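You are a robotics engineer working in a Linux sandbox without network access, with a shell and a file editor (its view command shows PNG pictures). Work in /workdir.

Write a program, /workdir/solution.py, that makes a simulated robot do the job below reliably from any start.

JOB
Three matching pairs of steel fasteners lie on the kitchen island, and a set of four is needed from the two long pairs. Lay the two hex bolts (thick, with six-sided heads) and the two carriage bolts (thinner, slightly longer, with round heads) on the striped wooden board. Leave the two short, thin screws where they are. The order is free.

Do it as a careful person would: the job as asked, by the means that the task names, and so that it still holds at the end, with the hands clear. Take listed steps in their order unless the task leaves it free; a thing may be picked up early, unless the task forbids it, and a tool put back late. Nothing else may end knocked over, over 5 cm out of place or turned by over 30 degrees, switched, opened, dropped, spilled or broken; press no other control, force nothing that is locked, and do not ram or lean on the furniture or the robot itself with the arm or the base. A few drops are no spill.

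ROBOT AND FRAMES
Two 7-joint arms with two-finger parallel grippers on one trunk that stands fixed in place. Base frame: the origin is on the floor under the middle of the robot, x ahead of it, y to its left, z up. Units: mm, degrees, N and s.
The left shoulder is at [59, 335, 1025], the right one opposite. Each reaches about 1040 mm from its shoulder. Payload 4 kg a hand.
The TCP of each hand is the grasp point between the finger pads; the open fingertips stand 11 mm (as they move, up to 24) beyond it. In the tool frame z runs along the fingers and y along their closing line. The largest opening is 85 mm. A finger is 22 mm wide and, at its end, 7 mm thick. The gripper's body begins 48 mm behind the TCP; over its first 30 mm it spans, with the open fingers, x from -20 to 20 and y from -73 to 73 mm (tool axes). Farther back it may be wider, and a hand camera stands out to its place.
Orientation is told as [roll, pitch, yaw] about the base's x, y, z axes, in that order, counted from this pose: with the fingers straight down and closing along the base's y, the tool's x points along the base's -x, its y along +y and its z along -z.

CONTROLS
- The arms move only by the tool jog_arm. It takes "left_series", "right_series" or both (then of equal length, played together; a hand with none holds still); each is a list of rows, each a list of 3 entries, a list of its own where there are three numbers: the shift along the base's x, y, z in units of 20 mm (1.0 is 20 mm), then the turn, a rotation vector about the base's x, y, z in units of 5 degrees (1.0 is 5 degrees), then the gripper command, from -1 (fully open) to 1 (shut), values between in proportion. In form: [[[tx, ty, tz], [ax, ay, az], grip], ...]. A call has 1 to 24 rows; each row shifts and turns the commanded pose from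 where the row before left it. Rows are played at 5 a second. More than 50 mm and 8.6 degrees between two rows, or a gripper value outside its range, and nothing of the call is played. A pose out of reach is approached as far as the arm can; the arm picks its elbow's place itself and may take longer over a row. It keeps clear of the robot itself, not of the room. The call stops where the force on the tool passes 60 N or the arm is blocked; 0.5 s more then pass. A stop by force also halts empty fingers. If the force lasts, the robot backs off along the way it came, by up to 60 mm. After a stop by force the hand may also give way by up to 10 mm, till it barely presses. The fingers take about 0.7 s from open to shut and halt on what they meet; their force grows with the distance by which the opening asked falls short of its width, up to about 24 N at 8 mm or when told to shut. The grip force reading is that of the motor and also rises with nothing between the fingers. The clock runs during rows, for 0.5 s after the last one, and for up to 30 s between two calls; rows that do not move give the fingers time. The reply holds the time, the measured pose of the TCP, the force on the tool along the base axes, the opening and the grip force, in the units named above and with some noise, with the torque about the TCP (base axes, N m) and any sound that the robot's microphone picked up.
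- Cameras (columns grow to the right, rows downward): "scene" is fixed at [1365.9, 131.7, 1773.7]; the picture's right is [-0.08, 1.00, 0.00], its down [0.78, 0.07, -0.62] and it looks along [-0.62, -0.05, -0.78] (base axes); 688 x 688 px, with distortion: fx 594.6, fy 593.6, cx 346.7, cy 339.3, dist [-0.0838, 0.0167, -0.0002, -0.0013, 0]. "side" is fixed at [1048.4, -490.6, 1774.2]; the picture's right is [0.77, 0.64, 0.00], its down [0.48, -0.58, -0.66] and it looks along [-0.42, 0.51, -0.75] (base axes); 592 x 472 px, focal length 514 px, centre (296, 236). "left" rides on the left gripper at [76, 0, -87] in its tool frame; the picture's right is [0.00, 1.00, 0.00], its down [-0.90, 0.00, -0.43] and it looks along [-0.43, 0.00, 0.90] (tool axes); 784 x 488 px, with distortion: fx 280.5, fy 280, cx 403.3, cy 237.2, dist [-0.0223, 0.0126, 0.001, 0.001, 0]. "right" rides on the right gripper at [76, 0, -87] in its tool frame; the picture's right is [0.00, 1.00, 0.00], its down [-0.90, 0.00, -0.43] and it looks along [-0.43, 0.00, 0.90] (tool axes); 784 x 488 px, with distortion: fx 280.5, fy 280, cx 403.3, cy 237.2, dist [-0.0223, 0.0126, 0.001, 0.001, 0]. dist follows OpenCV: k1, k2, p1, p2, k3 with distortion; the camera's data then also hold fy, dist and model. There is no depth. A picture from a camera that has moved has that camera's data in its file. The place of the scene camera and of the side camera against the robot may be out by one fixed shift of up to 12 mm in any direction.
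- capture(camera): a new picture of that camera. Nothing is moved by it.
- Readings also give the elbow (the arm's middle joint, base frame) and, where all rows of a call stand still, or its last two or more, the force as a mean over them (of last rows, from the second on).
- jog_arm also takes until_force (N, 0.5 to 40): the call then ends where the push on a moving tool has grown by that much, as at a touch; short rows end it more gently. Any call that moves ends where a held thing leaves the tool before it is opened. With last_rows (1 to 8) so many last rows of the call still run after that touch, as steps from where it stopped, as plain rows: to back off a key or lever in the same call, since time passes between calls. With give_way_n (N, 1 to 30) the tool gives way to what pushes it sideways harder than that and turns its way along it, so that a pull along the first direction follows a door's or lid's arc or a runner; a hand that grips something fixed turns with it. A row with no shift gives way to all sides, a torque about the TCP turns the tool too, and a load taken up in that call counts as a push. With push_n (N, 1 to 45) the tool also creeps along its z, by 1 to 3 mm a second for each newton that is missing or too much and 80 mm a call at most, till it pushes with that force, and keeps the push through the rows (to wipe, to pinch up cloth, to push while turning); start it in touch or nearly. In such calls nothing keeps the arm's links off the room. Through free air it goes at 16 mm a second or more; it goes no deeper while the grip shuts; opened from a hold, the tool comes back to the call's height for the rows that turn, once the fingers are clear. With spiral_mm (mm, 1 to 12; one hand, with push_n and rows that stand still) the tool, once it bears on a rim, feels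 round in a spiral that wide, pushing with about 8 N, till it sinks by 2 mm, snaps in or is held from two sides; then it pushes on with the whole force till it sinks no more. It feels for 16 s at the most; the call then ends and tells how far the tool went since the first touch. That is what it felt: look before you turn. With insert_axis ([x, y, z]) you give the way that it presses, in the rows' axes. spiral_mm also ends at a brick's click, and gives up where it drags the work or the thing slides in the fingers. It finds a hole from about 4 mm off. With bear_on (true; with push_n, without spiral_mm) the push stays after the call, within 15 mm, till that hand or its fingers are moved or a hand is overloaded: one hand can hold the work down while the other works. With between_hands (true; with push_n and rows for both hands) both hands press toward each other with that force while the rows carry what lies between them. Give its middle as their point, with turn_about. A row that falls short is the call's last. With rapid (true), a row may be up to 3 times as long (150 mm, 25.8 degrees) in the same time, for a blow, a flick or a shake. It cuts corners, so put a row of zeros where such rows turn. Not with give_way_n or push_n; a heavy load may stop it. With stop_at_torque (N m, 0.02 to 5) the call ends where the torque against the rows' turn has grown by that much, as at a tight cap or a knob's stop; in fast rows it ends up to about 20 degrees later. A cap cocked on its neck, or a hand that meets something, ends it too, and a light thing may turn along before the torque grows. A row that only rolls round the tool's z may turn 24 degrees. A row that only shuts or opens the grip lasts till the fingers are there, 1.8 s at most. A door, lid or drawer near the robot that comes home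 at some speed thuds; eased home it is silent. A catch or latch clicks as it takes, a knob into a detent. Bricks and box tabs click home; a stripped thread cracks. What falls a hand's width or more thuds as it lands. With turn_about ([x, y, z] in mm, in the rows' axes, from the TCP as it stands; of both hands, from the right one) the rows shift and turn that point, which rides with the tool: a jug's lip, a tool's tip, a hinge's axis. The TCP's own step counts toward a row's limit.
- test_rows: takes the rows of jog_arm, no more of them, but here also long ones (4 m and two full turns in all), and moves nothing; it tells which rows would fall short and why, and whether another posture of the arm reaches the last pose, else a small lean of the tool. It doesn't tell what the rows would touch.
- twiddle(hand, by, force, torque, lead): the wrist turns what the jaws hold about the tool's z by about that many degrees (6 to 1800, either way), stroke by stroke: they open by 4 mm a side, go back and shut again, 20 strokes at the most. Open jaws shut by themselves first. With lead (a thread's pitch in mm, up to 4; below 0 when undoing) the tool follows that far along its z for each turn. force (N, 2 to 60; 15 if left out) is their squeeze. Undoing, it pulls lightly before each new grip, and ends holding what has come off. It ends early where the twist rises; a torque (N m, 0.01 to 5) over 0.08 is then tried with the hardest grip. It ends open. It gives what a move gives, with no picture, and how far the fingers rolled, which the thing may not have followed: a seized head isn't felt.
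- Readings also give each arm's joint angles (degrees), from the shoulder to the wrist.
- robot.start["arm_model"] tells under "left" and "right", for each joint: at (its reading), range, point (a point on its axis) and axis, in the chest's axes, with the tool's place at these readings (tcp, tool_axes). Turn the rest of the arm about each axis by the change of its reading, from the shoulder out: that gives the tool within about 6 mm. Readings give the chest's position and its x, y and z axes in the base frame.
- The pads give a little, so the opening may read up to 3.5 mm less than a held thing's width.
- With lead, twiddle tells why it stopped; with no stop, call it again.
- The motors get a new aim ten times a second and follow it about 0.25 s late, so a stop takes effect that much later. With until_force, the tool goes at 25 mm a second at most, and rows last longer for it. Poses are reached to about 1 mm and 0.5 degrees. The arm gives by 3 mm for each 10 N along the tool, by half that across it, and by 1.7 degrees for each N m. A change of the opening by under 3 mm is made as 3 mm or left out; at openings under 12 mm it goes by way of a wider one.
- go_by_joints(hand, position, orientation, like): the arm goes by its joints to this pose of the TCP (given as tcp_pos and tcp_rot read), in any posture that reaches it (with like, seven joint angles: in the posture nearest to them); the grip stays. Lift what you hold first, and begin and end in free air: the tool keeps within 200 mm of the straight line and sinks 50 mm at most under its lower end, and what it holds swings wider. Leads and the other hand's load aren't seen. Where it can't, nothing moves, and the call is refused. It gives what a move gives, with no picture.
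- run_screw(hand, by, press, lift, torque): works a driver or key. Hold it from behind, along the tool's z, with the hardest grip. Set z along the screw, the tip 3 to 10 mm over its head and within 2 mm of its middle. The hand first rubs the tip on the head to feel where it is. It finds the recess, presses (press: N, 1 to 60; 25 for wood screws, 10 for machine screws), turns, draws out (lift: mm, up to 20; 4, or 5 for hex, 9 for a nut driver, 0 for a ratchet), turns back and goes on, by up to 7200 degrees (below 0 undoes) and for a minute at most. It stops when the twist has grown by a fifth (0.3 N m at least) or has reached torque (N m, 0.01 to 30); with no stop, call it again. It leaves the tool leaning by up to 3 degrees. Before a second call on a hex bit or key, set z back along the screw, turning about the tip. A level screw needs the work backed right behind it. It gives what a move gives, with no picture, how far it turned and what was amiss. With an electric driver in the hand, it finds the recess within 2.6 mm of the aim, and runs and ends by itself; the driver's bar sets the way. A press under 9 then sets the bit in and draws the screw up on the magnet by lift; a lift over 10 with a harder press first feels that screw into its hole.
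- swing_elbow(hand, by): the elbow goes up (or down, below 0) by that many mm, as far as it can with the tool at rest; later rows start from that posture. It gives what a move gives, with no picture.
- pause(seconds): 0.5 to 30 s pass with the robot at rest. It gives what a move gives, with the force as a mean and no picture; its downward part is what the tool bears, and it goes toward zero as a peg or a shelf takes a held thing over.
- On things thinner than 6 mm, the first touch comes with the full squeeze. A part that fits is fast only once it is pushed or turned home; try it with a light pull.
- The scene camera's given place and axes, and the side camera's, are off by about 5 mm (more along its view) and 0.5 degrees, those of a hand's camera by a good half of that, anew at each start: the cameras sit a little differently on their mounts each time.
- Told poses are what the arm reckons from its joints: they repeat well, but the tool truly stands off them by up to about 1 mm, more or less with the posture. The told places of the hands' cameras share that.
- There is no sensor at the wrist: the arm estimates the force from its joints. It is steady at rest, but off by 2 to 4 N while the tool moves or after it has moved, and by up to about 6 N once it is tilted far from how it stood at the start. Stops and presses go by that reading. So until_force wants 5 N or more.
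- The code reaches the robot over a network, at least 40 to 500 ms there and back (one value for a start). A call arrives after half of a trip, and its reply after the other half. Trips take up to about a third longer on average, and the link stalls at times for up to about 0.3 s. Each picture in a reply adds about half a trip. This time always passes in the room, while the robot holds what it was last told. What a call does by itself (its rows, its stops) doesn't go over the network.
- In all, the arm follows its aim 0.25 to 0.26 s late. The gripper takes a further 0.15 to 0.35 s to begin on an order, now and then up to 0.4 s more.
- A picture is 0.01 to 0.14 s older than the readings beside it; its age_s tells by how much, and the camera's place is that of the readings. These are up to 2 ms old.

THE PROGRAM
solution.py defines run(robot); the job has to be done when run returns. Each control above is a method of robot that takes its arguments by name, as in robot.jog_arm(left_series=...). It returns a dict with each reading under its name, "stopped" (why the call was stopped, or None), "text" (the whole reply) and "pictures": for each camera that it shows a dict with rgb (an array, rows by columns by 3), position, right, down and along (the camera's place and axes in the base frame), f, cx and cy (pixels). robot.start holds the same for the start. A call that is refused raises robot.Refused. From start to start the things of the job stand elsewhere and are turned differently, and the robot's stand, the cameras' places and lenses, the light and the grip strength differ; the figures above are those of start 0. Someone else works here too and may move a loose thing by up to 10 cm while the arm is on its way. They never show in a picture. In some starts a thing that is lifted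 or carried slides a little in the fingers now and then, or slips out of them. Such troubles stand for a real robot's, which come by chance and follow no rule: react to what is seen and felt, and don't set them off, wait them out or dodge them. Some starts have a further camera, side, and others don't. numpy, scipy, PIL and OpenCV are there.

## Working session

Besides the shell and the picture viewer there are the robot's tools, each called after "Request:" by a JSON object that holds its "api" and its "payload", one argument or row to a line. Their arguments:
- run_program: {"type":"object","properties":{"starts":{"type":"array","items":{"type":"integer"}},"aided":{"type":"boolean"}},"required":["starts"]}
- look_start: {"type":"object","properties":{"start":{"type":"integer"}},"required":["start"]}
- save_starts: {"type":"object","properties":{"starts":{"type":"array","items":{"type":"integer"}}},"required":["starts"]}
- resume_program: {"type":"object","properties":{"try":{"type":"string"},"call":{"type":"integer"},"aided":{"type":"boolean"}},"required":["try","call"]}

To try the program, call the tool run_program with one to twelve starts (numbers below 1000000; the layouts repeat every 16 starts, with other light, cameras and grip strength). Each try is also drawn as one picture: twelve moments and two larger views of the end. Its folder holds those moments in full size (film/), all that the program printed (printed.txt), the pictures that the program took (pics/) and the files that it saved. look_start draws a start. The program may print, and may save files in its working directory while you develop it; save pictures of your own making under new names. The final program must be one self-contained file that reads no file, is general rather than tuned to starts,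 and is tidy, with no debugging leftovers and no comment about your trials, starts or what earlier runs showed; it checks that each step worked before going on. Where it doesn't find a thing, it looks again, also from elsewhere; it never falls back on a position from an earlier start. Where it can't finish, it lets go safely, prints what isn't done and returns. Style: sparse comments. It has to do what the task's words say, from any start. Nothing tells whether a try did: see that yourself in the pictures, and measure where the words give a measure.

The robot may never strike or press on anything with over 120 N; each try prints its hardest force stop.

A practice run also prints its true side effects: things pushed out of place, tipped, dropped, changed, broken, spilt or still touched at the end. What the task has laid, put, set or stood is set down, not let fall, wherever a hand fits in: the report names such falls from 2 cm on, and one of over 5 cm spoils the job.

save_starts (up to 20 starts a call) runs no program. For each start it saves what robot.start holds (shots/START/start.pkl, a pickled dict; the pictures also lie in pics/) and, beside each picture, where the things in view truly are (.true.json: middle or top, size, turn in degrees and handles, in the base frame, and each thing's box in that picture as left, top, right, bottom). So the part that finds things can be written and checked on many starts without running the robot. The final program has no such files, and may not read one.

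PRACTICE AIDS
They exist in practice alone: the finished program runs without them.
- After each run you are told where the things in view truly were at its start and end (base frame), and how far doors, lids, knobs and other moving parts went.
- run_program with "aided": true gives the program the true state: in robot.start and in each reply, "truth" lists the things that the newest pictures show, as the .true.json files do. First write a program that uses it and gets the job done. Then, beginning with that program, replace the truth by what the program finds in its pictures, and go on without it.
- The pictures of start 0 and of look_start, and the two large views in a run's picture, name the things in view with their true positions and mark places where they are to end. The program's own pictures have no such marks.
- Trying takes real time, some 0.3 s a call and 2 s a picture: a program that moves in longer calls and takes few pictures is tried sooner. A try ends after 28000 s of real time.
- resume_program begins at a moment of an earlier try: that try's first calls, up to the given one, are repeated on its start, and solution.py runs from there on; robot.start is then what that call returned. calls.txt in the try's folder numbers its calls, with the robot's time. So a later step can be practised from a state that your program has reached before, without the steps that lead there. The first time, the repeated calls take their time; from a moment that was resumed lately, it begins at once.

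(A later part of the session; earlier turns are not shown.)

```bash
cd /workdir && cat src/a_head.py src/b_view.py src/c_fast.py
```

```text
"""Lay the four long bolts from the kitchen island on the striped board.

The fixed cameras find the board, the island's top and likely fasteners. A hand camera
measures each from close by; long ones are gripped, carried low and set down by touch.
Units are mm, degrees and N, in the base frame.
"""
from dataclasses import dataclass, replace
from functools import cache
from itertools import product

import cv2
import numpy as np
from scipy import ndimage
from scipy.spatial.transform import Rotation

TOP_Z = 900.0
TOP_SIZE = (1100.0, 480.0)
BOARD_SIZE = (380.0, 250.0)
BOARD_Z = TOP_Z + 24.0
STRIPE = 25.0
BOLTS = 4
AXIS_HEIGHT = 6.5
FASTENER_HEIGHT = 19.0
BOLT_LENGTHS = (51.0, 82.0)
BOLT_WIDTHS = (5.0, 22.0)
STEEP = 1.1

HANDS = ("left", "right")
OPEN = 85.0
UPPER_ARM, FOREARM, WRIST_TO_TCP = 420.8, 314.3, 309.5
WRIST_REACH = 722.0
TIP_GAP = 1.5
CARRY = 38.0
TRAVEL_Z = BOARD_Z + 65
TOUCH_FORCE = 5.5


# ---------------------------------------------------------------- geometry

def wrap(angle, period=360.0):
    return (angle + period / 2) % period - period / 2


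def unit(angle):
    return np.array([np.cos(np.radians(angle)), np.sin(np.radians(angle))])


def bearing(vector):
    return float(np.degrees(np.arctan2(vector[1], vector[0])))


@dataclass(eq=False)
class Rect:
    """A flat rectangle; its length lies along `angle`."""
    centre: np.ndarray
    angle: float
    length: float
    width: float
    score: float = 0.0
    whole: bool = True
    level: float = TOP_Z

    def local(self, points):
        offset = np.asarray(points)[..., :2] - self.centre
        return offset @ unit(self.angle), offset @ unit(self.angle + 90)

    def world(self, along, across):
        return (self.centre + np.multiply.outer(along, unit(self.angle))
                + np.multiply.outer(across, unit(self.angle + 90)))

    def distance(self, points):
        """Distance from the outline, negative inside."""
        along, across = self.local(points)
        a, b = np.abs(along) - self.length / 2, np.abs(across) - self.width / 2
        return np.hypot(np.maximum(a, 0), np.maximum(b, 0)) + np.minimum(np.maximum(a, b), 0)

    def grown(self, by):
        return replace(self, length=self.length + 2 * by, width=self.width + 2 * by)

    def spine(self):
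        return self.world(np.linspace(-0.5, 0.5, 7) * self.length, np.zeros(7))


# ---------------------------------------------------------------- pictures

def finger_reach(opening):
    """How far the fingertips stand beyond the TCP; they swing forward as they close."""
    return 11.0 + 53.0 * (np.sqrt(1 - ((opening / 2 - 5) / 57.15) ** 2) - 0.755)


def hand_boxes(opening):
    """The gripper as boxes of (x, y, z) ranges in the tool frame."""
    tip, half = finger_reach(opening), opening / 2
    boxes = [((-26, 26), (-42, 42), (-80, -48))]
    for side in (-1, 1):
        boxes += [((-11, 11), (side * half, side * (half + 8)), (tip - 38, tip)),
                  ((-14, 14), (side * (half + 2), side * (half + 22)), (tip - 50, tip - 30)),
                  ((-20, 20), (side * (half - 4), side * (half + 32)), (-75, tip - 44))]
    return boxes


class View:
    """A camera picture that can be resampled as seen from straight above."""

    def __init__(self, picture):
        self.camera = picture
        self.position = np.array(picture["position"], float)
        self.axes = np.array([picture[key] for key in ("right", "down", "along")], float)
        self.rgb = np.asarray(picture["rgb"], np.float32)
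        self.clear = np.zeros(self.rgb.shape[:2], np.uint8)
        self.clear[2:-2, 2:-2] = 1

    def project(self, points):
        camera = self.camera
        ray = (points - self.position) @ self.axes.T
        depth = np.maximum(ray[..., 2], 1e-3)
        x, y = np.clip(ray[..., 0] / depth, -3, 3), np.clip(ray[..., 1] / depth, -3, 3)
        k1, k2, p1, p2, k3 = camera.get("dist", (0, 0, 0, 0, 0))
        r2 = x * x + y * y
        bent = np.minimum(r2, (np.hypot(*self.clear.shape) * 0.6 / camera["f"]) ** 2)
        gain = 1 + bent * (k1 + bent * (k2 + bent * k3))
        u = x * gain + 2 * p1 * x * y + p2 * (r2 + 2 * x * x)
        v = y * gain + 2 * p2 * x * y + p1 * (r2 + 2 * y * y)
        return np.stack([camera["f"] * u + camera["cx"] - 0.5,
                         camera.get("fy", camera["f"]) * v + camera["cy"] - 0.5], -1)

    def hide_hand(self, tcp, axes, opening, holding=False):
        hidden = np.zeros_like(self.clear)
        load = ((-42, 42), (-opening / 2 - 5, opening / 2 + 5), (0, 42))
        for box in hand_boxes(opening) + [load] * holding:
            corners = self.project(tcp + np.array(list(product(*box))) @ axes.T)
            cv2.fillConvexPoly(hidden, cv2.convexHull(np.round(corners).astype(np.int32)), 1)
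        self.clear[cv2.dilate(hidden, np.ones((21, 21), np.uint8)) > 0] = 0

    def hide_limbs(self, joints, radius=75.0):
        for start, end in zip(joints, joints[1:]):
            for point in np.linspace(start, end, 12):
                depth = (point - self.position) @ self.axes[2]
                if depth > 2 * radius:
                    centre = tuple(int(c) for c in self.project(point))
                    cv2.circle(self.clear, centre, int(self.camera["f"] * radius / depth), 0, -1)

    def sample(self, xy, z):
        """Colours at a grid of places on the level z, and which of them are in sight."""
        pixels = self.project(np.dstack([xy, np.full(xy.shape[:2], z)])).astype(np.float32)
        rgb = cv2.remap(self.rgb, pixels, None, cv2.INTER_LINEAR, borderMode=cv2.BORDER_REPLICATE)
        return rgb, (cv2.remap(self.clear, pixels, None, cv2.INTER_NEAREST) > 0) & (self.slant(xy, z) < 2.2)

    def slant(self, xy, z):
        """The tangent of the angle between the line of sight and the vertical."""
        return np.linalg.norm(xy - self.position[:2], axis=-1) / (self.position[2] - z)

    def share_seen(self, rect, z):
        places = rect.world(*np.meshgrid(np.linspace(-0.5, 0.5, 15) * rect.length, np.linspace(-0.5, 0.5, 9) * rect.width))
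        return float(self.sample(places, z)[1].mean())

    def along_rays(self, xy, z, to_z):
        """Where the lines of sight through places on the level z meet the level to_z."""
        return self.position[:2] + (xy - self.position[:2]) * (self.position[2] - to_z) / (self.position[2] - z)

    def pixel_size(self, xy, z):
        """The length on the level z that one pixel covers."""
        points = np.array([[0, 0, 0], [1, 0, 0], [0, 1, 0]]) + np.append(xy, z)
        pixels = self.project(points)
        return 1 / np.sqrt(max(abs(np.linalg.det(pixels[1:] - pixels[0])), 1e-6))


def grid(centre, angle, half_length, half_width, step):
    """Places of a turned raster whose rows run along `angle`."""
    columns, rows = round(half_length / step), round(half_width / step)
    along, across = np.meshgrid(np.arange(-columns, columns + 1), np.arange(-rows, rows + 1))
    return Rect(np.asarray(centre[:2], float), angle, 0, 0).world(along * step, across * step)


def log_light(rgb):
    return np.log(rgb + 20.0)


def shifted(image, rows, columns=0):
    return cv2.warpAffine(image, np.float32([[1, 0, columns], [0, 1, rows]]), image.shape[::-1])


def line_sum(image, length):
    return cv2.boxFilter(image, -1, (int(length) | 1, 1), normalize=False, borderType=cv2.BORDER_CONSTANT)


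def best_rect(score_map, centre, radius, angles, size, step):
    """The best-scoring pose within `radius` of `centre`; score_map rates a turned raster."""
    best = None
    for angle in angles:
        xy = grid(centre, angle, radius + size[0] / 2 + 30, radius + size[1] / 2 + 30, step)
        score = score_map(xy, step)
        away = np.linalg.norm(xy - centre, axis=-1)
        score = np.where(away <= radius, score - 0.006 * away / radius, -np.inf)
        peak = np.unravel_index(np.argmax(score), score.shape)
        if best is None or score[peak] > best.score:
            best = Rect(xy[peak], float(angle), *size, float(score[peak]))
    return best


def find_board(view, centre, radius, angles=range(0, 180, 3)):
    """Match the two pale stripes and the changes from red to brown; the score is near 1 for a full view."""
    def score_map(xy, step):
        rgb, seen = view.sample(xy, BOARD_Z)
        light = cv2.blur(log_light(rgb), (3, 1))
        seen = seen.astype(np.float32)
        pitch = STRIPE / step
        green, redness = light[..., 1], light[..., 0] - light[..., 1]
        pale = green - np.maximum(shifted(green, pitch), shifted(green, -pitch))
        pale = (np.clip(pale / 0.3, 0, 1.5) - 0.5) * seen * shifted(seen, pitch) * shifted(seen, -pitch)
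        change = np.abs(cv2.blur(shifted(redness, pitch / 2) - shifted(redness, -pitch / 2), (round(pitch), 1)))
        change = (np.clip(change / 0.04, 0, 2) - 1) * shifted(seen, pitch / 2) * shifted(seen, -pitch / 2)
        votes = (sum(shifted(pale, stripes * pitch) for stripes in (-2.5, 2.5))
                 + sum(shifted(change, stripes * pitch) for stripes in (-4, -1, 1, 4)) / 4)
        return cv2.blur(line_sum(votes, BOARD_SIZE[0] / step), (1, int(pitch) | 1)) * step / BOARD_SIZE[0] / 3

    rough = best_rect(score_map, np.asarray(centre, float), radius, angles, BOARD_SIZE, 6.0)
    return best_rect(score_map, rough.centre, 14, rough.angle + np.arange(-3, 3.1, 0.5), BOARD_SIZE, 2.0)


def find_top(views, board, near=None):
    """The island's top: the rectangle round the board with steps at its edges and a plain inside."""
    length, width = TOP_SIZE
    half, fine = 1300.0, 4.0
    xy = grid(board.centre, 0, half, half, fine)
    layers = []
    for view in views:
        rgb, seen = view.sample(xy, TOP_Z)
        light = log_light(rgb)
        seen = cv2.erode((seen & (board.distance(xy) > 30)).astype(np.float32), np.ones((5, 5), np.uint8))
        light = np.dstack([light[..., 1], 3 * (light[..., 0] - light[..., 1]), 2 * (light[..., 1] - light[..., 2])])
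        detail = np.abs(cv2.GaussianBlur(light[..., 0], (0, 0), 0.7) - cv2.GaussianBlur(light[..., 0], (0, 0), 2))
        plain = (1 - 2 * cv2.dilate(np.clip(detail / 0.02 - 0.5, 0, 1), np.ones((5, 5), np.uint8))) * seen
        layers.append((np.dstack([cv2.GaussianBlur(light, (0, 0), 1), seen]), plain))

    def edge_votes(layer, step):
        gap = round(8 / step)
        ahead, behind = np.roll(layer, gap, 0), np.roll(layer, -gap, 0)
        jump = cv2.blur((ahead - behind)[..., :3], (round(70 / step) | 1, 1))
        return (np.clip(np.linalg.norm(jump, axis=-1) / 0.25, 0, 1) - 0.2) * layer[..., 3]

    def score_map(places, step):
        pixels = ((places - xy[0, 0]) / fine).astype(np.float32)
        total = 0
        for layer, plain in layers:
            layer, plain = (cv2.remap(image, pixels, None, cv2.INTER_LINEAR) for image in (layer, plain))
            long_edge = line_sum(edge_votes(layer, step), length / step)
            short_edge = line_sum(edge_votes(layer.transpose(1, 0, 2).copy(), step), width / step).T
            inside = (round((length - 40) / step) | 1, round((width - 40) / step) | 1)
            total = total + 0.7 * cv2.blur(plain, inside, borderType=cv2.BORDER_CONSTANT)
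            for side in (-0.5, 0.5):
                edges = shifted(long_edge, side * width / step) + shifted(short_edge, 0, side * length / step)
                total = total + edges * step / (2 * (length + width))
        along, aside = Rect(board.centre, bearing(places[0, 1] - places[0, 0]), 0, 0).local(places)
        return np.where((np.abs(along) < length / 2) & (np.abs(aside) < width / 2), total, -9.0)

    near = near or best_rect(score_map, board.centre, 480, range(0, 180, 2), TOP_SIZE, 8.0)
    return best_rect(score_map, near.centre, 35, near.angle + np.arange(-2, 2.1, 0.5), TOP_SIZE, fine)


def soft(image, sigma):
    return cv2.GaussianBlur(image, (0, 0), sigma)


def run_length(gains, patience):
    """How far the sum of `gains` keeps growing; a dip deeper than `patience` ends it."""
    total = np.cumsum(gains)
    given_up = np.maximum.accumulate(total) - total > patience
    return int(np.argmax(total[:np.argmax(given_up)] if given_up.any() else total))


def boldness(relief, bar):
    """By how much the bar is brighter or darker than both its sides; a mere edge gives nothing."""
    light, seen = relief(grid(bar.centre, bar.angle, max(bar.length / 2 - 8, 8), 16, 0.5))
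    light = np.ma.masked_array(light, ~seen)
    thirds = []
    for part in np.array_split(light, 3, axis=1):
        profile = part.mean(1)
        thirds.append(max(np.ma.filled(sign * profile[row] - np.ma.maximum((sign * profile[row - 22:row]).min(),
                                                                           (sign * profile[row:row + 23]).min()), 0)
                          for sign in (-1, 1) for row in range(24, 41)))
    return float(np.median(thirds))


def measure_bar(relief, centre, angle, blur):
    """Axis, ends and boldness of the bar at `centre`, and whether both its ends are in sight.

    relief(xy) gives the brightness at a raster of places and which of them are in sight.
    Its second derivatives show the steel's edges and gleams but hardly the soft shadow.
    """
    step = max(0.5, blur / 1.5)
    offsets = np.arange(-round(20 / step), round(20 / step) + 1) * step
    window, band, flanks = np.exp(-(offsets / 11) ** 6), np.abs(offsets) <= 8, np.abs(offsets) >= 14

    def derivatives(centre, angle, half_length, *orders):
        light, seen = relief(grid(centre, angle, half_length, 20, step))
        seen = cv2.erode(seen.astype(np.uint8), np.ones((round(5 * blur / step) | 1,) * 2, np.uint8))
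        light = soft(light, blur / step)
        return [seen > 0] + [cv2.Sobel(light, -1, *order, scale=(2 / step) ** sum(order) / 16) * seen
                             for order in orders]

    half = 15.0
    for turns in (np.arange(-15, 16, 3), np.arange(-4, 5, 1), np.arange(-2, 2.1, 0.5)):
        curves = [derivatives(centre, angle + turn, half, (0, 2))[1] for turn in turns]
        best = np.argmax([np.sum((curve.mean(1) * window) ** 2) for curve in curves])
        angle += turns[best]
        profile = np.sqrt(np.mean(cv2.blur(curves[best], (9, 1)) ** 2, axis=1)) * window
        peak = int(np.argmax(profile))
        profile = ndimage.grey_closing(profile, round(3 / step))
        gains = np.minimum(profile / (0.15 * profile[peak] + 1e-6), 2) - 1
        sides = offsets[[peak - run_length(gains[peak::-1], 2 / step), peak + run_length(gains[peak:], 2 / step)]]
        centre = centre + sides.mean() * unit(angle + 90)

        seen, across, along, *curves = derivatives(centre, angle, 85, (0, 1), (1, 0), (0, 2), (2, 0))
        middle = seen.shape[1] // 2
        shank = slice(middle - round(half / step), middle + round(half / step))
        slope, detail = across ** 2 + 0.3 * along ** 2, curves[0] ** 2 + curves[1] ** 2
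        edges, fine = np.sqrt(slope[band].mean(0)), np.sqrt(detail[band].mean(0))
        level = np.median(edges[shank]) + 1e-6
        faint = np.sqrt(np.median(fine[shank]) * np.median(np.sqrt(detail[flanks, shank].mean(0)))) + 1e-6
        ends = []
        for way in (-1, 1):
            end = run_length(np.minimum(edges[middle::way] / level, 1) - 0.42, 0.8 / step)
            # A dark head has too little contrast for that test.
            end += run_length(np.minimum(fine[middle::way][end:end + round(4 / step)] / faint, 2) - 1, 0.5 / step)
            ends.append(middle + way * end)
        length = (ends[1] - ends[0]) * step - 4 * blur
        centre = centre + (np.mean(ends) - middle) * step * unit(angle)
        half = float(np.clip(length / 2 - 8, 10, 26))
    whole = bool(seen[np.abs(offsets) <= 2, max(ends[0] - 2, 0):ends[1] + 3].all())
    bar = Rect(centre, wrap(angle, 180), length, sides[1] - sides[0] - 3 * blur, whole=whole)
    return replace(bar, score=boldness(relief, bar))


def find_bars(relief, area, blur):
    """Bar-shaped things in the rectangle `area`, the clearest first."""
    step = max(1.0, blur)
    xy = grid(area.centre, area.angle, area.length / 2, area.width / 2, step)
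    light, seen = relief(xy)
    seen = cv2.erode(seen.astype(np.float32), np.ones((7, 7), np.uint8))
    light = soft(light, 1.0)
    xx, yy, xy_curve = (cv2.Sobel(light, -1, *order, scale=0.25) * seen for order in ((2, 0), (0, 2), (1, 1)))
    size = round(28 / step) | 1
    angles = np.arange(0, 180, 12)
    responses = []
    for angle in angles:
        c, s = unit(angle)
        line = np.zeros((size, size), np.float32)
        line[size // 2] = 1 / size
        line = cv2.warpAffine(line, cv2.getRotationMatrix2D((size // 2, size // 2), -float(angle), 1), (size, size))
        curve = (s * s * xx + c * c * yy - 2 * s * c * xy_curve).astype(np.float32)
        response = soft(np.abs(cv2.filter2D(curve, -1, line)), 3 / step)
        beyond = [shifted(response, side * s * 58 / step, side * c * 58 / step) for side in (-1, 1)]
        responses.append(response - np.minimum(*beyond))
    response, direction = np.max(responses, 0), np.argmax(responses, 0)
    peaks = (response == ndimage.maximum_filter(response, round(15 / step))) & (response > 0.003)
    peaks &= area.distance(xy) < -20
    bars = []
    for row, column in sorted(zip(*np.nonzero(peaks)), key=lambda peak: -response[peak])[:60]:
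        if any(bar.distance(xy[row, column]) < 5 for bar in bars):
            continue
        bar = measure_bar(relief, xy[row, column], area.angle + angles[direction[row, column]], blur)
        if all(other.distance(bar.centre) > 2 for other in bars):
            bars.append(bar)
    return sorted((bar for bar in bars if 24 < bar.length < 92 and bar.width > 5 and bar.score > 0.2),
                  key=lambda bar: -bar.score)


def bars_on_top(view, area, board, top):
    z = TOP_Z + AXIS_HEIGHT

    def relief(xy):
        rgb, seen = view.sample(xy, z)
        for height in np.linspace(TOP_Z, BOARD_Z, 3):
            seen &= board.distance(view.along_rays(xy, z, height)) > 1
        return log_light(rgb.mean(-1)), seen & (top.distance(xy) < 8)

    blur = float(np.clip(0.6 * view.pixel_size(area.centre, TOP_Z), 0.6, 1.5))
    return [bar for bar in find_bars(relief, area, blur) if top.distance(bar.centre) < -6]


def fullest_strip(points):
    """The bar along the 9 mm strip that holds the most of these points, and the points left beside it."""
    def fullest(angle):
        across = points @ unit(angle + 90)
        counts = np.convolve(np.bincount(np.round(across - across.min()).astype(int)), np.ones(9))
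        return counts.max(), angle, across - across.min() - np.argmax(counts) + 4

    _, angle, across = max((fullest(angle) for angle in range(0, 180, 3)), key=lambda strip: strip[0])
    own = points[np.abs(across) < 11]
    bar = Rect(own.mean(0), bearing(np.linalg.eigh(np.cov(own.T))[1][:, 1]), 0, 0)
    along = bar.local(own)[0]
    length = np.ptp(along) + 1
    centre = bar.world((along.min() + along.max()) / 2, 0.0)
    return Rect(centre, wrap(bar.angle, 180), length, len(own) / length), points[np.abs(across) >= 11]


def bars_on_board(view, board):
    """Bars on the board: narrow things that are bluer than the stripe they lie on."""
    places = grid(board.centre, board.angle, board.length / 2, board.width / 2, 1.0)
    rgb, seen = view.sample(places, BOARD_Z)
    seen &= board.distance(places) < -3
    light = log_light(soft(rgb, 0.8))
    steel = light[..., 2] - 0.8 * light[..., 0]
    coarse = np.pad(np.where(seen, steel, np.inf)[:, ::5], ((0, 0), (20, 20)), constant_values=np.inf)
    windows = np.sort(np.lib.stride_tricks.sliding_window_view(coarse, 41, axis=1))
    ranks = np.isfinite(windows).sum(-1, keepdims=True) * 2 // 5
    wood = np.repeat(np.take_along_axis(windows, ranks, -1)[..., 0], 5, axis=1)[:, 2:steel.shape[1] + 2]
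    steel = cv2.morphologyEx(np.maximum(steel - wood, 0) * seen, cv2.MORPH_TOPHAT, np.ones((21, 21), np.uint8))
    labels, count = ndimage.label(ndimage.binary_opening(steel > 0.16, np.ones((3, 3))), np.ones((3, 3)))
    rim = ndimage.binary_dilation(~seen, iterations=2)
    bars = []
    for label in range(1, count + 1):
        patch = labels == label
        points = places[patch]
        while len(points) > 170 and np.percentile(steel[patch], 80) > 0.3:
            bar, points = fullest_strip(points)
            bars.append(replace(bar, centre=view.along_rays(bar.centre, BOARD_Z, BOARD_Z + AXIS_HEIGHT),
                                whole=not rim[patch & (bar.distance(places) < 3)].any(), level=BOARD_Z))
    return [bar for bar in bars if bar.length > 24]
```

```bash
cd /workdir && cat src/d_cal.py src/e_arm.py src/f_plan.py
```

```text
def mount_error(view, tcp, axes, opening):
    """How far a hand camera sits off its told place (tool axes), from the edges of the finger pads."""
    tip, half = finger_reach(opening) - 1, opening / 2
    points, darker = [], []
    for side in (-1, 1):
        face, inner, outer = side * half, side * (half + 1.9), side * (half + 7.2)
        for start, end, inward in (((-10, face, tip - 6), (-10, face, tip - 30), (1, 0, 0)),
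                                   ((6, face, tip), (-7, face, tip), (0, 0, -1)),
                                   ((11, inner, tip - 6), (11, inner, tip - 32), (-1, 0, 0)),
                                   ((11, outer, tip - 12), (11, outer, tip - 32), (0, side, 0)),
                                   ((11, inner + side, tip - 36), (11, outer - side, tip - 36), (0, 0, -1))):
            line = tcp + np.linspace(start, end, 8) @ axes.T
            pixels = view.project(line)
            normal = unit(bearing(pixels[-1] - pixels[0]) + 90)
            normal *= np.sign(normal @ (view.project(line[0] + axes @ inward) - pixels[0]))
            points.append(line)
            darker.append(np.tile(normal, (len(line), 1)))
    points, darker = np.vstack(points), np.vstack(darker)
    light = log_light(view.rgb.mean(-1))
    best = np.zeros(3)
    for reach, step, sigma in ((7.0, 0.7, 1.5), (1.2, 0.2, 1.0)):
        steps = np.arange(-reach, reach + 0.01, step)
        shifts = best + np.array(list(product(steps, repeat=3)))
        pixels = view.project(points - (shifts @ axes.T)[:, None]).astype(np.float32)
        slopes = np.dstack(np.gradient(soft(light, sigma))[::-1])
        fall = -(cv2.remap(slopes, pixels, None, cv2.INTER_LINEAR) * darker).sum(-1)
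        best = shifts[np.argmax((fall / (np.abs(fall) + 0.08)).mean(1))]
    return best


# ---------------------------------------------------------------- arms

@dataclass
class Pose:
    """A TCP pose with a level closing line; the fingers lean by `tilt` toward `heading`, the camera's side."""
    point: np.ndarray
    heading: float
    tilt: float

    @property
    def axes(self):
        (c, s), (cos, sin) = unit(self.heading), unit(self.tilt)
        return np.array([[c * cos, s, c * sin], [s * cos, -c, s * sin], [sin, 0, -cos]])

    @property
    def wrist(self):
        return self.point - WRIST_TO_TCP * self.axes[:, 2]

    def raised(self, by):
        return Pose(self.point + (0, 0, by), self.heading, self.tilt)


class Arm:
    def __init__(self, robot, hand):
        self.robot, self.hand = robot, hand
        self.reply = robot.start
        self.opening = OPEN
        self.mount_errors = []
        chest = np.array(robot.start["chest axes"], float).T
        shoulder = robot.start["arm_model"][hand]["point"][1]
        self.shoulder = np.array(robot.start["chest position"]) + chest @ shoulder
        self.home = Pose(np.array([380.0, np.sign(self.shoulder[1]) * 400.0, 1170.0]), 0.0, 0.0)
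        self.aim_point, self.aim_axes = self.point, self.axes

    @property
    def point(self):
        return np.array(self.reply[self.hand + "_tcp_pos"], float)

    @property
    def axes(self):
        turn = Rotation.from_euler("xyz", self.reply[self.hand + "_tcp_rot"], degrees=True)
        return turn.as_matrix() @ np.diag([-1.0, 1.0, -1.0])

    @property
    def width(self):
        return float(self.reply[self.hand + "_gripper_width"])

    @property
    def holding(self):
        return self.opening == 0 and self.width > 3

    @property
    def pose(self):
        axes = self.aim_axes
        return Pose(self.aim_point, bearing([-axes[1, 1], axes[0, 1]]), bearing([-axes[2, 2], axes[2, 0]]))

    def limbs(self):
        wrist = self.point - WRIST_TO_TCP * self.axes[:, 2]
        return [self.shoulder, np.array(self.reply[self.hand + "_elbow"]), wrist, self.point - 30 * self.axes[:, 2]]

    def outward(self, point):
        return bearing(point[:2] - self.shoulder[:2])

    def twist(self, pose):
        """The heading counted from the arm's own direction; the last joint follows it."""
        return wrap(pose.heading - self.outward(pose.point))

    def can_take(self, pose):
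        """Whether the arm reaches the pose with its elbow up and its wrist neither straight nor folded."""
        offset = pose.wrist - self.shoulder
        stretch = np.linalg.norm(offset)
        if not 280 < stretch <= WRIST_REACH or abs(self.twist(pose)) > 125:
            return False
        dip = np.degrees(np.arccos((FOREARM ** 2 + stretch ** 2 - UPPER_ARM ** 2) / (2 * FOREARM * stretch)))
        level, rise = unit(np.degrees(np.arcsin(offset[2] / stretch)) - dip)
        forearm = np.append(level * unit(bearing(offset)), rise)
        fingers = pose.axes[:, 2]
        return fingers[2] < rise and 14 < np.degrees(np.arccos(np.clip(forearm @ fingers, -1, 1))) < 108

    def within_reach(self, pose):
        """The pose, drawn level toward the shoulder as far as the arm's length demands."""
        wrist = pose.wrist - self.shoulder
        excess = np.hypot(*wrist[:2]) - np.sqrt(max((WRIST_REACH + 4) ** 2 - wrist[2] ** 2, 0))
        return Pose(pose.point - max(excess, 0) * np.append(unit(bearing(wrist)), 0), pose.heading, pose.tilt)

    def play(self, rows, **options):
        """Run rows of (shift, turn); gives the reason if they were stopped."""
        grip = float(np.clip(1 - 2 * self.opening / OPEN, -1, 1))
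        series = [[(np.array(shift) / 20).tolist(), (np.array(turn) / 5).tolist(), grip] for shift, turn in rows]
        for first in range(0, len(series), 24):
            self.reply = self.robot.jog_arm(**{self.hand + "_series": series[first:first + 24]}, **options)
            if self.reply["stopped"]:
                self.aim_point, self.aim_axes = self.point, self.axes
                return self.reply["stopped"]
        return None

    def rest(self, rows=1):
        return self.play([((0, 0, 0), (0, 0, 0))] * rows)

    def follow(self, poses, **options):
        rows = []
        for pose in poses:
            turn = Rotation.from_matrix(pose.axes @ self.aim_axes.T).as_rotvec(degrees=True)
            rows.append((pose.point - self.aim_point, turn))
            self.aim_point, self.aim_axes = pose.point, pose.axes
        return self.play(rows, **options)

    def path(self, goal, stride=40.0, height=None):
        """Poses along a line, eased at both ends; height(pose) may lift the ones between."""
        start = self.pose
        turn = (self.twist(goal) - self.twist(start)
                + wrap(self.outward(goal.point) - self.outward(start.point)))

        def between(part):
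            pose = self.within_reach(Pose(start.point + part * (goal.point - start.point),
                                          start.heading + part * turn, start.tilt + part * (goal.tilt - start.tilt)))
            if height is not None and part < 1:
                pose = self.within_reach(pose.raised(max(height(pose) - pose.point[2], 0)))
            return pose

        count = 2 + int(max(np.linalg.norm(goal.point - start.point) / stride,
                            np.hypot(turn, goal.tilt - start.tilt) / 7.5))
        while True:
            pace = np.minimum(np.minimum(np.arange(count) + 0.6, np.arange(count)[::-1] + 0.4), 2)
            poses = [between(part) for part in np.cumsum(pace) / pace.sum()]
            points = np.array([start.point] + [pose.point for pose in poses])
            if (np.linalg.norm(np.diff(points, axis=0), axis=1).max() <= min(1.2 * stride, 48)
                    and np.hypot(turn, goal.tilt - start.tilt) * pace.max() / pace.sum() <= 7.8):
                return poses
            count += 1

    def move(self, goal, stride=40.0, height=None, **options):
        stopped = self.follow(self.path(goal, stride, height), **options)
        if not stopped and np.linalg.norm(self.point - self.aim_point) > 2.5:
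            stopped = self.rest(2)
            self.aim_point, self.aim_axes = self.point, self.axes
        return stopped

    def rise_to(self, z):
        if self.aim_point[2] < z - 1:
            self.move(self.pose.raised(z - self.aim_point[2]), 25)

    def feel_down(self, z, force=TOUCH_FORCE):
        """Creep down to the height z at most; tells whether something held the hand up."""
        drop = self.aim_point[2] - z
        steps = np.linspace(0, drop, 2 + int(abs(drop) / 1.5))[1:]
        stopped = self.follow([self.pose.raised(-step) for step in steps], until_force=force)
        return bool(stopped) or self.point[2] > z + 2.5

    def set_opening(self, opening):
        self.opening = opening
        return self.rest()

    def unfold(self):
        """Take the working posture, elbow up and camera outward, by the joints."""
        self.reply = self.robot.go_by_joints(hand=self.hand, position=self.home.point.tolist(),
                                             orientation=[0, 0, 180], like=[0, 5, 0, 80, 0, 90, 0])
        self.aim_point, self.aim_axes = self.point, self.axes

    def view(self):
        """A picture of the hand's camera, corrected for its mount, without the fingers."""
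        view = View(self.robot.capture(camera=self.hand)["pictures"][self.hand])
        if self.width > OPEN - 2:
            self.mount_errors.append(mount_error(view, self.point, self.axes, self.width))
        if self.mount_errors:
            view.position += self.axes @ np.median(self.mount_errors, axis=0)
        view.hide_hand(self.point, self.axes, self.width, self.holding)
        return view


# ---------------------------------------------------------------- planning

def pad_point(tilt, opening):
    """Where a bolt's axis meets the leaning pads when their lowest corner just clears the surface (tool axes)."""
    cos, sin = unit(tilt)
    above = AXIS_HEIGHT - TIP_GAP
    ahead = (min((above - 0.5) * cos / max(sin, 1e-3), 22 / cos - above * sin / cos) - above * sin / cos) / 2
    return np.array([-11 + ahead * cos + above * sin, 0, finger_reach(opening) + ahead * sin - above * cos])


def pose_holding(held, place, level, heading, tilt):
    """The pose that puts the tool point `held` where a bolt's middle is when it lies at `place`."""
    pose = Pose(np.append(place, level + AXIS_HEIGHT), heading, tilt)
    pose.point -= pose.axes @ held
    return pose


@cache
def hand_points(*openings):
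    return np.array([point for opening in openings for x, y, z in hand_boxes(opening)
                     for point in product(np.linspace(*x, 4), np.linspace(*y, 2), np.linspace(*z, 6))])


def clearance(pose, points, bars, board=None):
    """The least level distance from low points of the hand to the fasteners and the board."""
    points = pose.point + points @ pose.axes.T
    obstacles = [(replace(bar, width=15.0), bar.level + FASTENER_HEIGHT) for bar in bars
                 if np.linalg.norm(bar.centre - pose.point[:2]) < 170]
    if board is not None:
        obstacles.append((board, BOARD_Z))
    return min([rect.distance(points[points[:, 2] < height + 3]).min(initial=99) for rect, height in obstacles] + [99])


@dataclass
class Grip:
    """A way to take a bolt: across its shank, or by its two ends where the arm must lean the other way."""
    arm: Arm
    endwise: bool
    turn: float
    tilt: float
    slide: float
    opening: float
    width: float

    @property
    def held(self):
        """The bolt's middle in the tool frame."""
        cos, sin = unit(self.tilt)
        return pad_point(self.tilt, self.width) - self.slide * np.array([cos, 0, sin])

    @property
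    def release(self):
        return OPEN if self.endwise else 30.0

    def pose(self, bolt):
        return pose_holding(self.held, bolt.centre, bolt.level, bolt.angle + self.turn, self.tilt)

    def room(self, bolt, others, board):
        points = hand_points(self.opening, (self.opening + self.width) / 2, self.width)
        return clearance(self.pose(bolt), points, others, board if bolt.level < BOARD_Z else None)

    def holds(self):
        low, high = (52, 72) if self.endwise else (6.8, 13.5)
        return low < self.arm.width < high


def plan_laying(grip, board, top, laid):
    """The cost and pose of the best place for the gripped bolt: central, borne by the island, clear of others."""
    arm, held = grip.arm, grip.held
    points = hand_points(grip.release, grip.width)
    places = grid(board.centre, board.angle, board.length / 2 - 55, board.width / 2 - 55, 14).reshape(-1, 2)
    costs = (0.06 * np.linalg.norm(places - board.centre, axis=1) + 0.6 * np.maximum(board.distance(places) + 80, 0)
             + 0.5 * np.maximum(top.distance(places) + 50, 0))
    best = (np.inf, None)
    for place, place_cost in sorted(zip(places, costs), key=lambda pair: pair[1]):
        for tilt, twist in product(range(15, 61, 5) if grip.endwise else [grip.tilt], (0, -25, 25, -55, 55)):
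            cost = place_cost + 0.08 * abs(twist) + 0.2 * abs(tilt - grip.tilt) + 0.25 * grip.endwise * tilt
            if cost >= best[0]:
                continue
            pose = pose_holding(held, place, BOARD_Z, arm.outward(place) + twist, tilt)
            if not (arm.can_take(pose) and arm.can_take(pose.raised(26))):
                continue
            spine = Rect(place, pose.heading + 90 * grip.endwise, 67, 0).spine()
            room = min([clearance(pose, points, laid)] + [bar.distance(spine).min() - 12 for bar in laid])
            cost += max(26 - room, 0)
            if room > 7 and cost < best[0]:
                best = (cost, pose)
    return best


def grip_options(arm, bolt):
    """Grips with their costs; slim openings, a skew and a shift from the middle are for tight places."""
    for tilt, flip in product(range(0, 61, 5), (0, 180)):
        lean = 0.4 * tilt + 1.2 * max(tilt - 35, 0)
        for skew, slide, opening in product((0, -8, 8, -16, 16, -24, 24), (0, -7, 7, -13, 13), (38, 28, 21)):
            if opening > 18 + 0.45 * abs(skew):
                cost = lean + 1.3 * abs(skew) + 0.8 * abs(slide) + 0.7 * (38 - opening)
                yield cost, Grip(arm, False, flip + skew, tilt, slide, opening, 9.0)
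        for skew, slide in product((0, -5, 5), (0, -7, 7) if tilt <= 10 else (0,)):
            cost = lean + 22 + 2 * abs(skew) + 2 * abs(slide) + 60 * (not bolt.whole)
            yield cost, Grip(arm, True, flip + 90 + skew, tilt, slide, OPEN, float(np.clip(round(bolt.length), 59, 67)))


def plan_grip(arms, bolt, others, board, top, failed):
    """The cheapest grip that is in reach, clear of other things and lets the bolt be laid on the board.

    The first of `arms` is preferred; grips like the `failed` ones cost more.
    """
    options = [(cost + 15 * rank, grip) for rank, arm in enumerate(arms) for cost, grip in grip_options(arm, bolt)]
    laid = [bar for bar in others if bar.level == BOARD_Z]
    layings = {}
    best = (np.inf, None)
    for cost, grip in sorted(options, key=lambda option: option[0]):
        if cost >= best[0]:
            break
        arm, pose = grip.arm, grip.pose(bolt)
        if not (arm.can_take(pose) and arm.can_take(pose.raised(CARRY))):
            continue
        key = (arm.hand, grip.endwise, grip.tilt)
        if key not in layings:
            layings[key] = plan_laying(grip, board, top, laid)[0]
        cost += layings[key] + 0.06 * abs(arm.twist(pose)) + 0.05 * abs(wrap(pose.heading - arm.pose.heading))
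        cost += sum(8 + 8 * (abs(old.tilt - grip.tilt) < 8) + 8 * (old.slide == grip.slide)
                    for old in failed if old.endwise == grip.endwise)
        if cost >= best[0]:
            continue
        room = grip.room(bolt, others, board)
        cost += 4 * max(9 - room, 0) + 20 * max(3 - room, 0)
        if room > 0.5 and cost < best[0]:
            best = (cost, grip)
    return best[1]


def plan_stroke(arms, bolt, others, board, top):
    """An arm, a pose with the shut fingertips as far behind the shank as fits, and the way to more room."""
    def room(way):
        spine = bolt.spine() + 40 * way
        return min([-top.distance(spine).max()] + [rect.distance(spine).min() for rect in others + [board]])

    way = max((unit(bolt.angle + side) for side in (-90, 90)), key=room)
    for behind, skew, tilt, arm, flip in product(range(13, -6, -1), (0, -20, 20), range(0, 51, 5), arms, (0, 180)):
        pose = pose_holding(pad_point(tilt, 0), bolt.centre - behind * way, TOP_Z, bolt.angle + flip + skew, tilt)
        if (arm.can_take(pose) and arm.can_take(pose.raised(30))
                and clearance(pose.raised(8), hand_points(0), others, board) > 1):
            return arm, pose, way
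    return None
```

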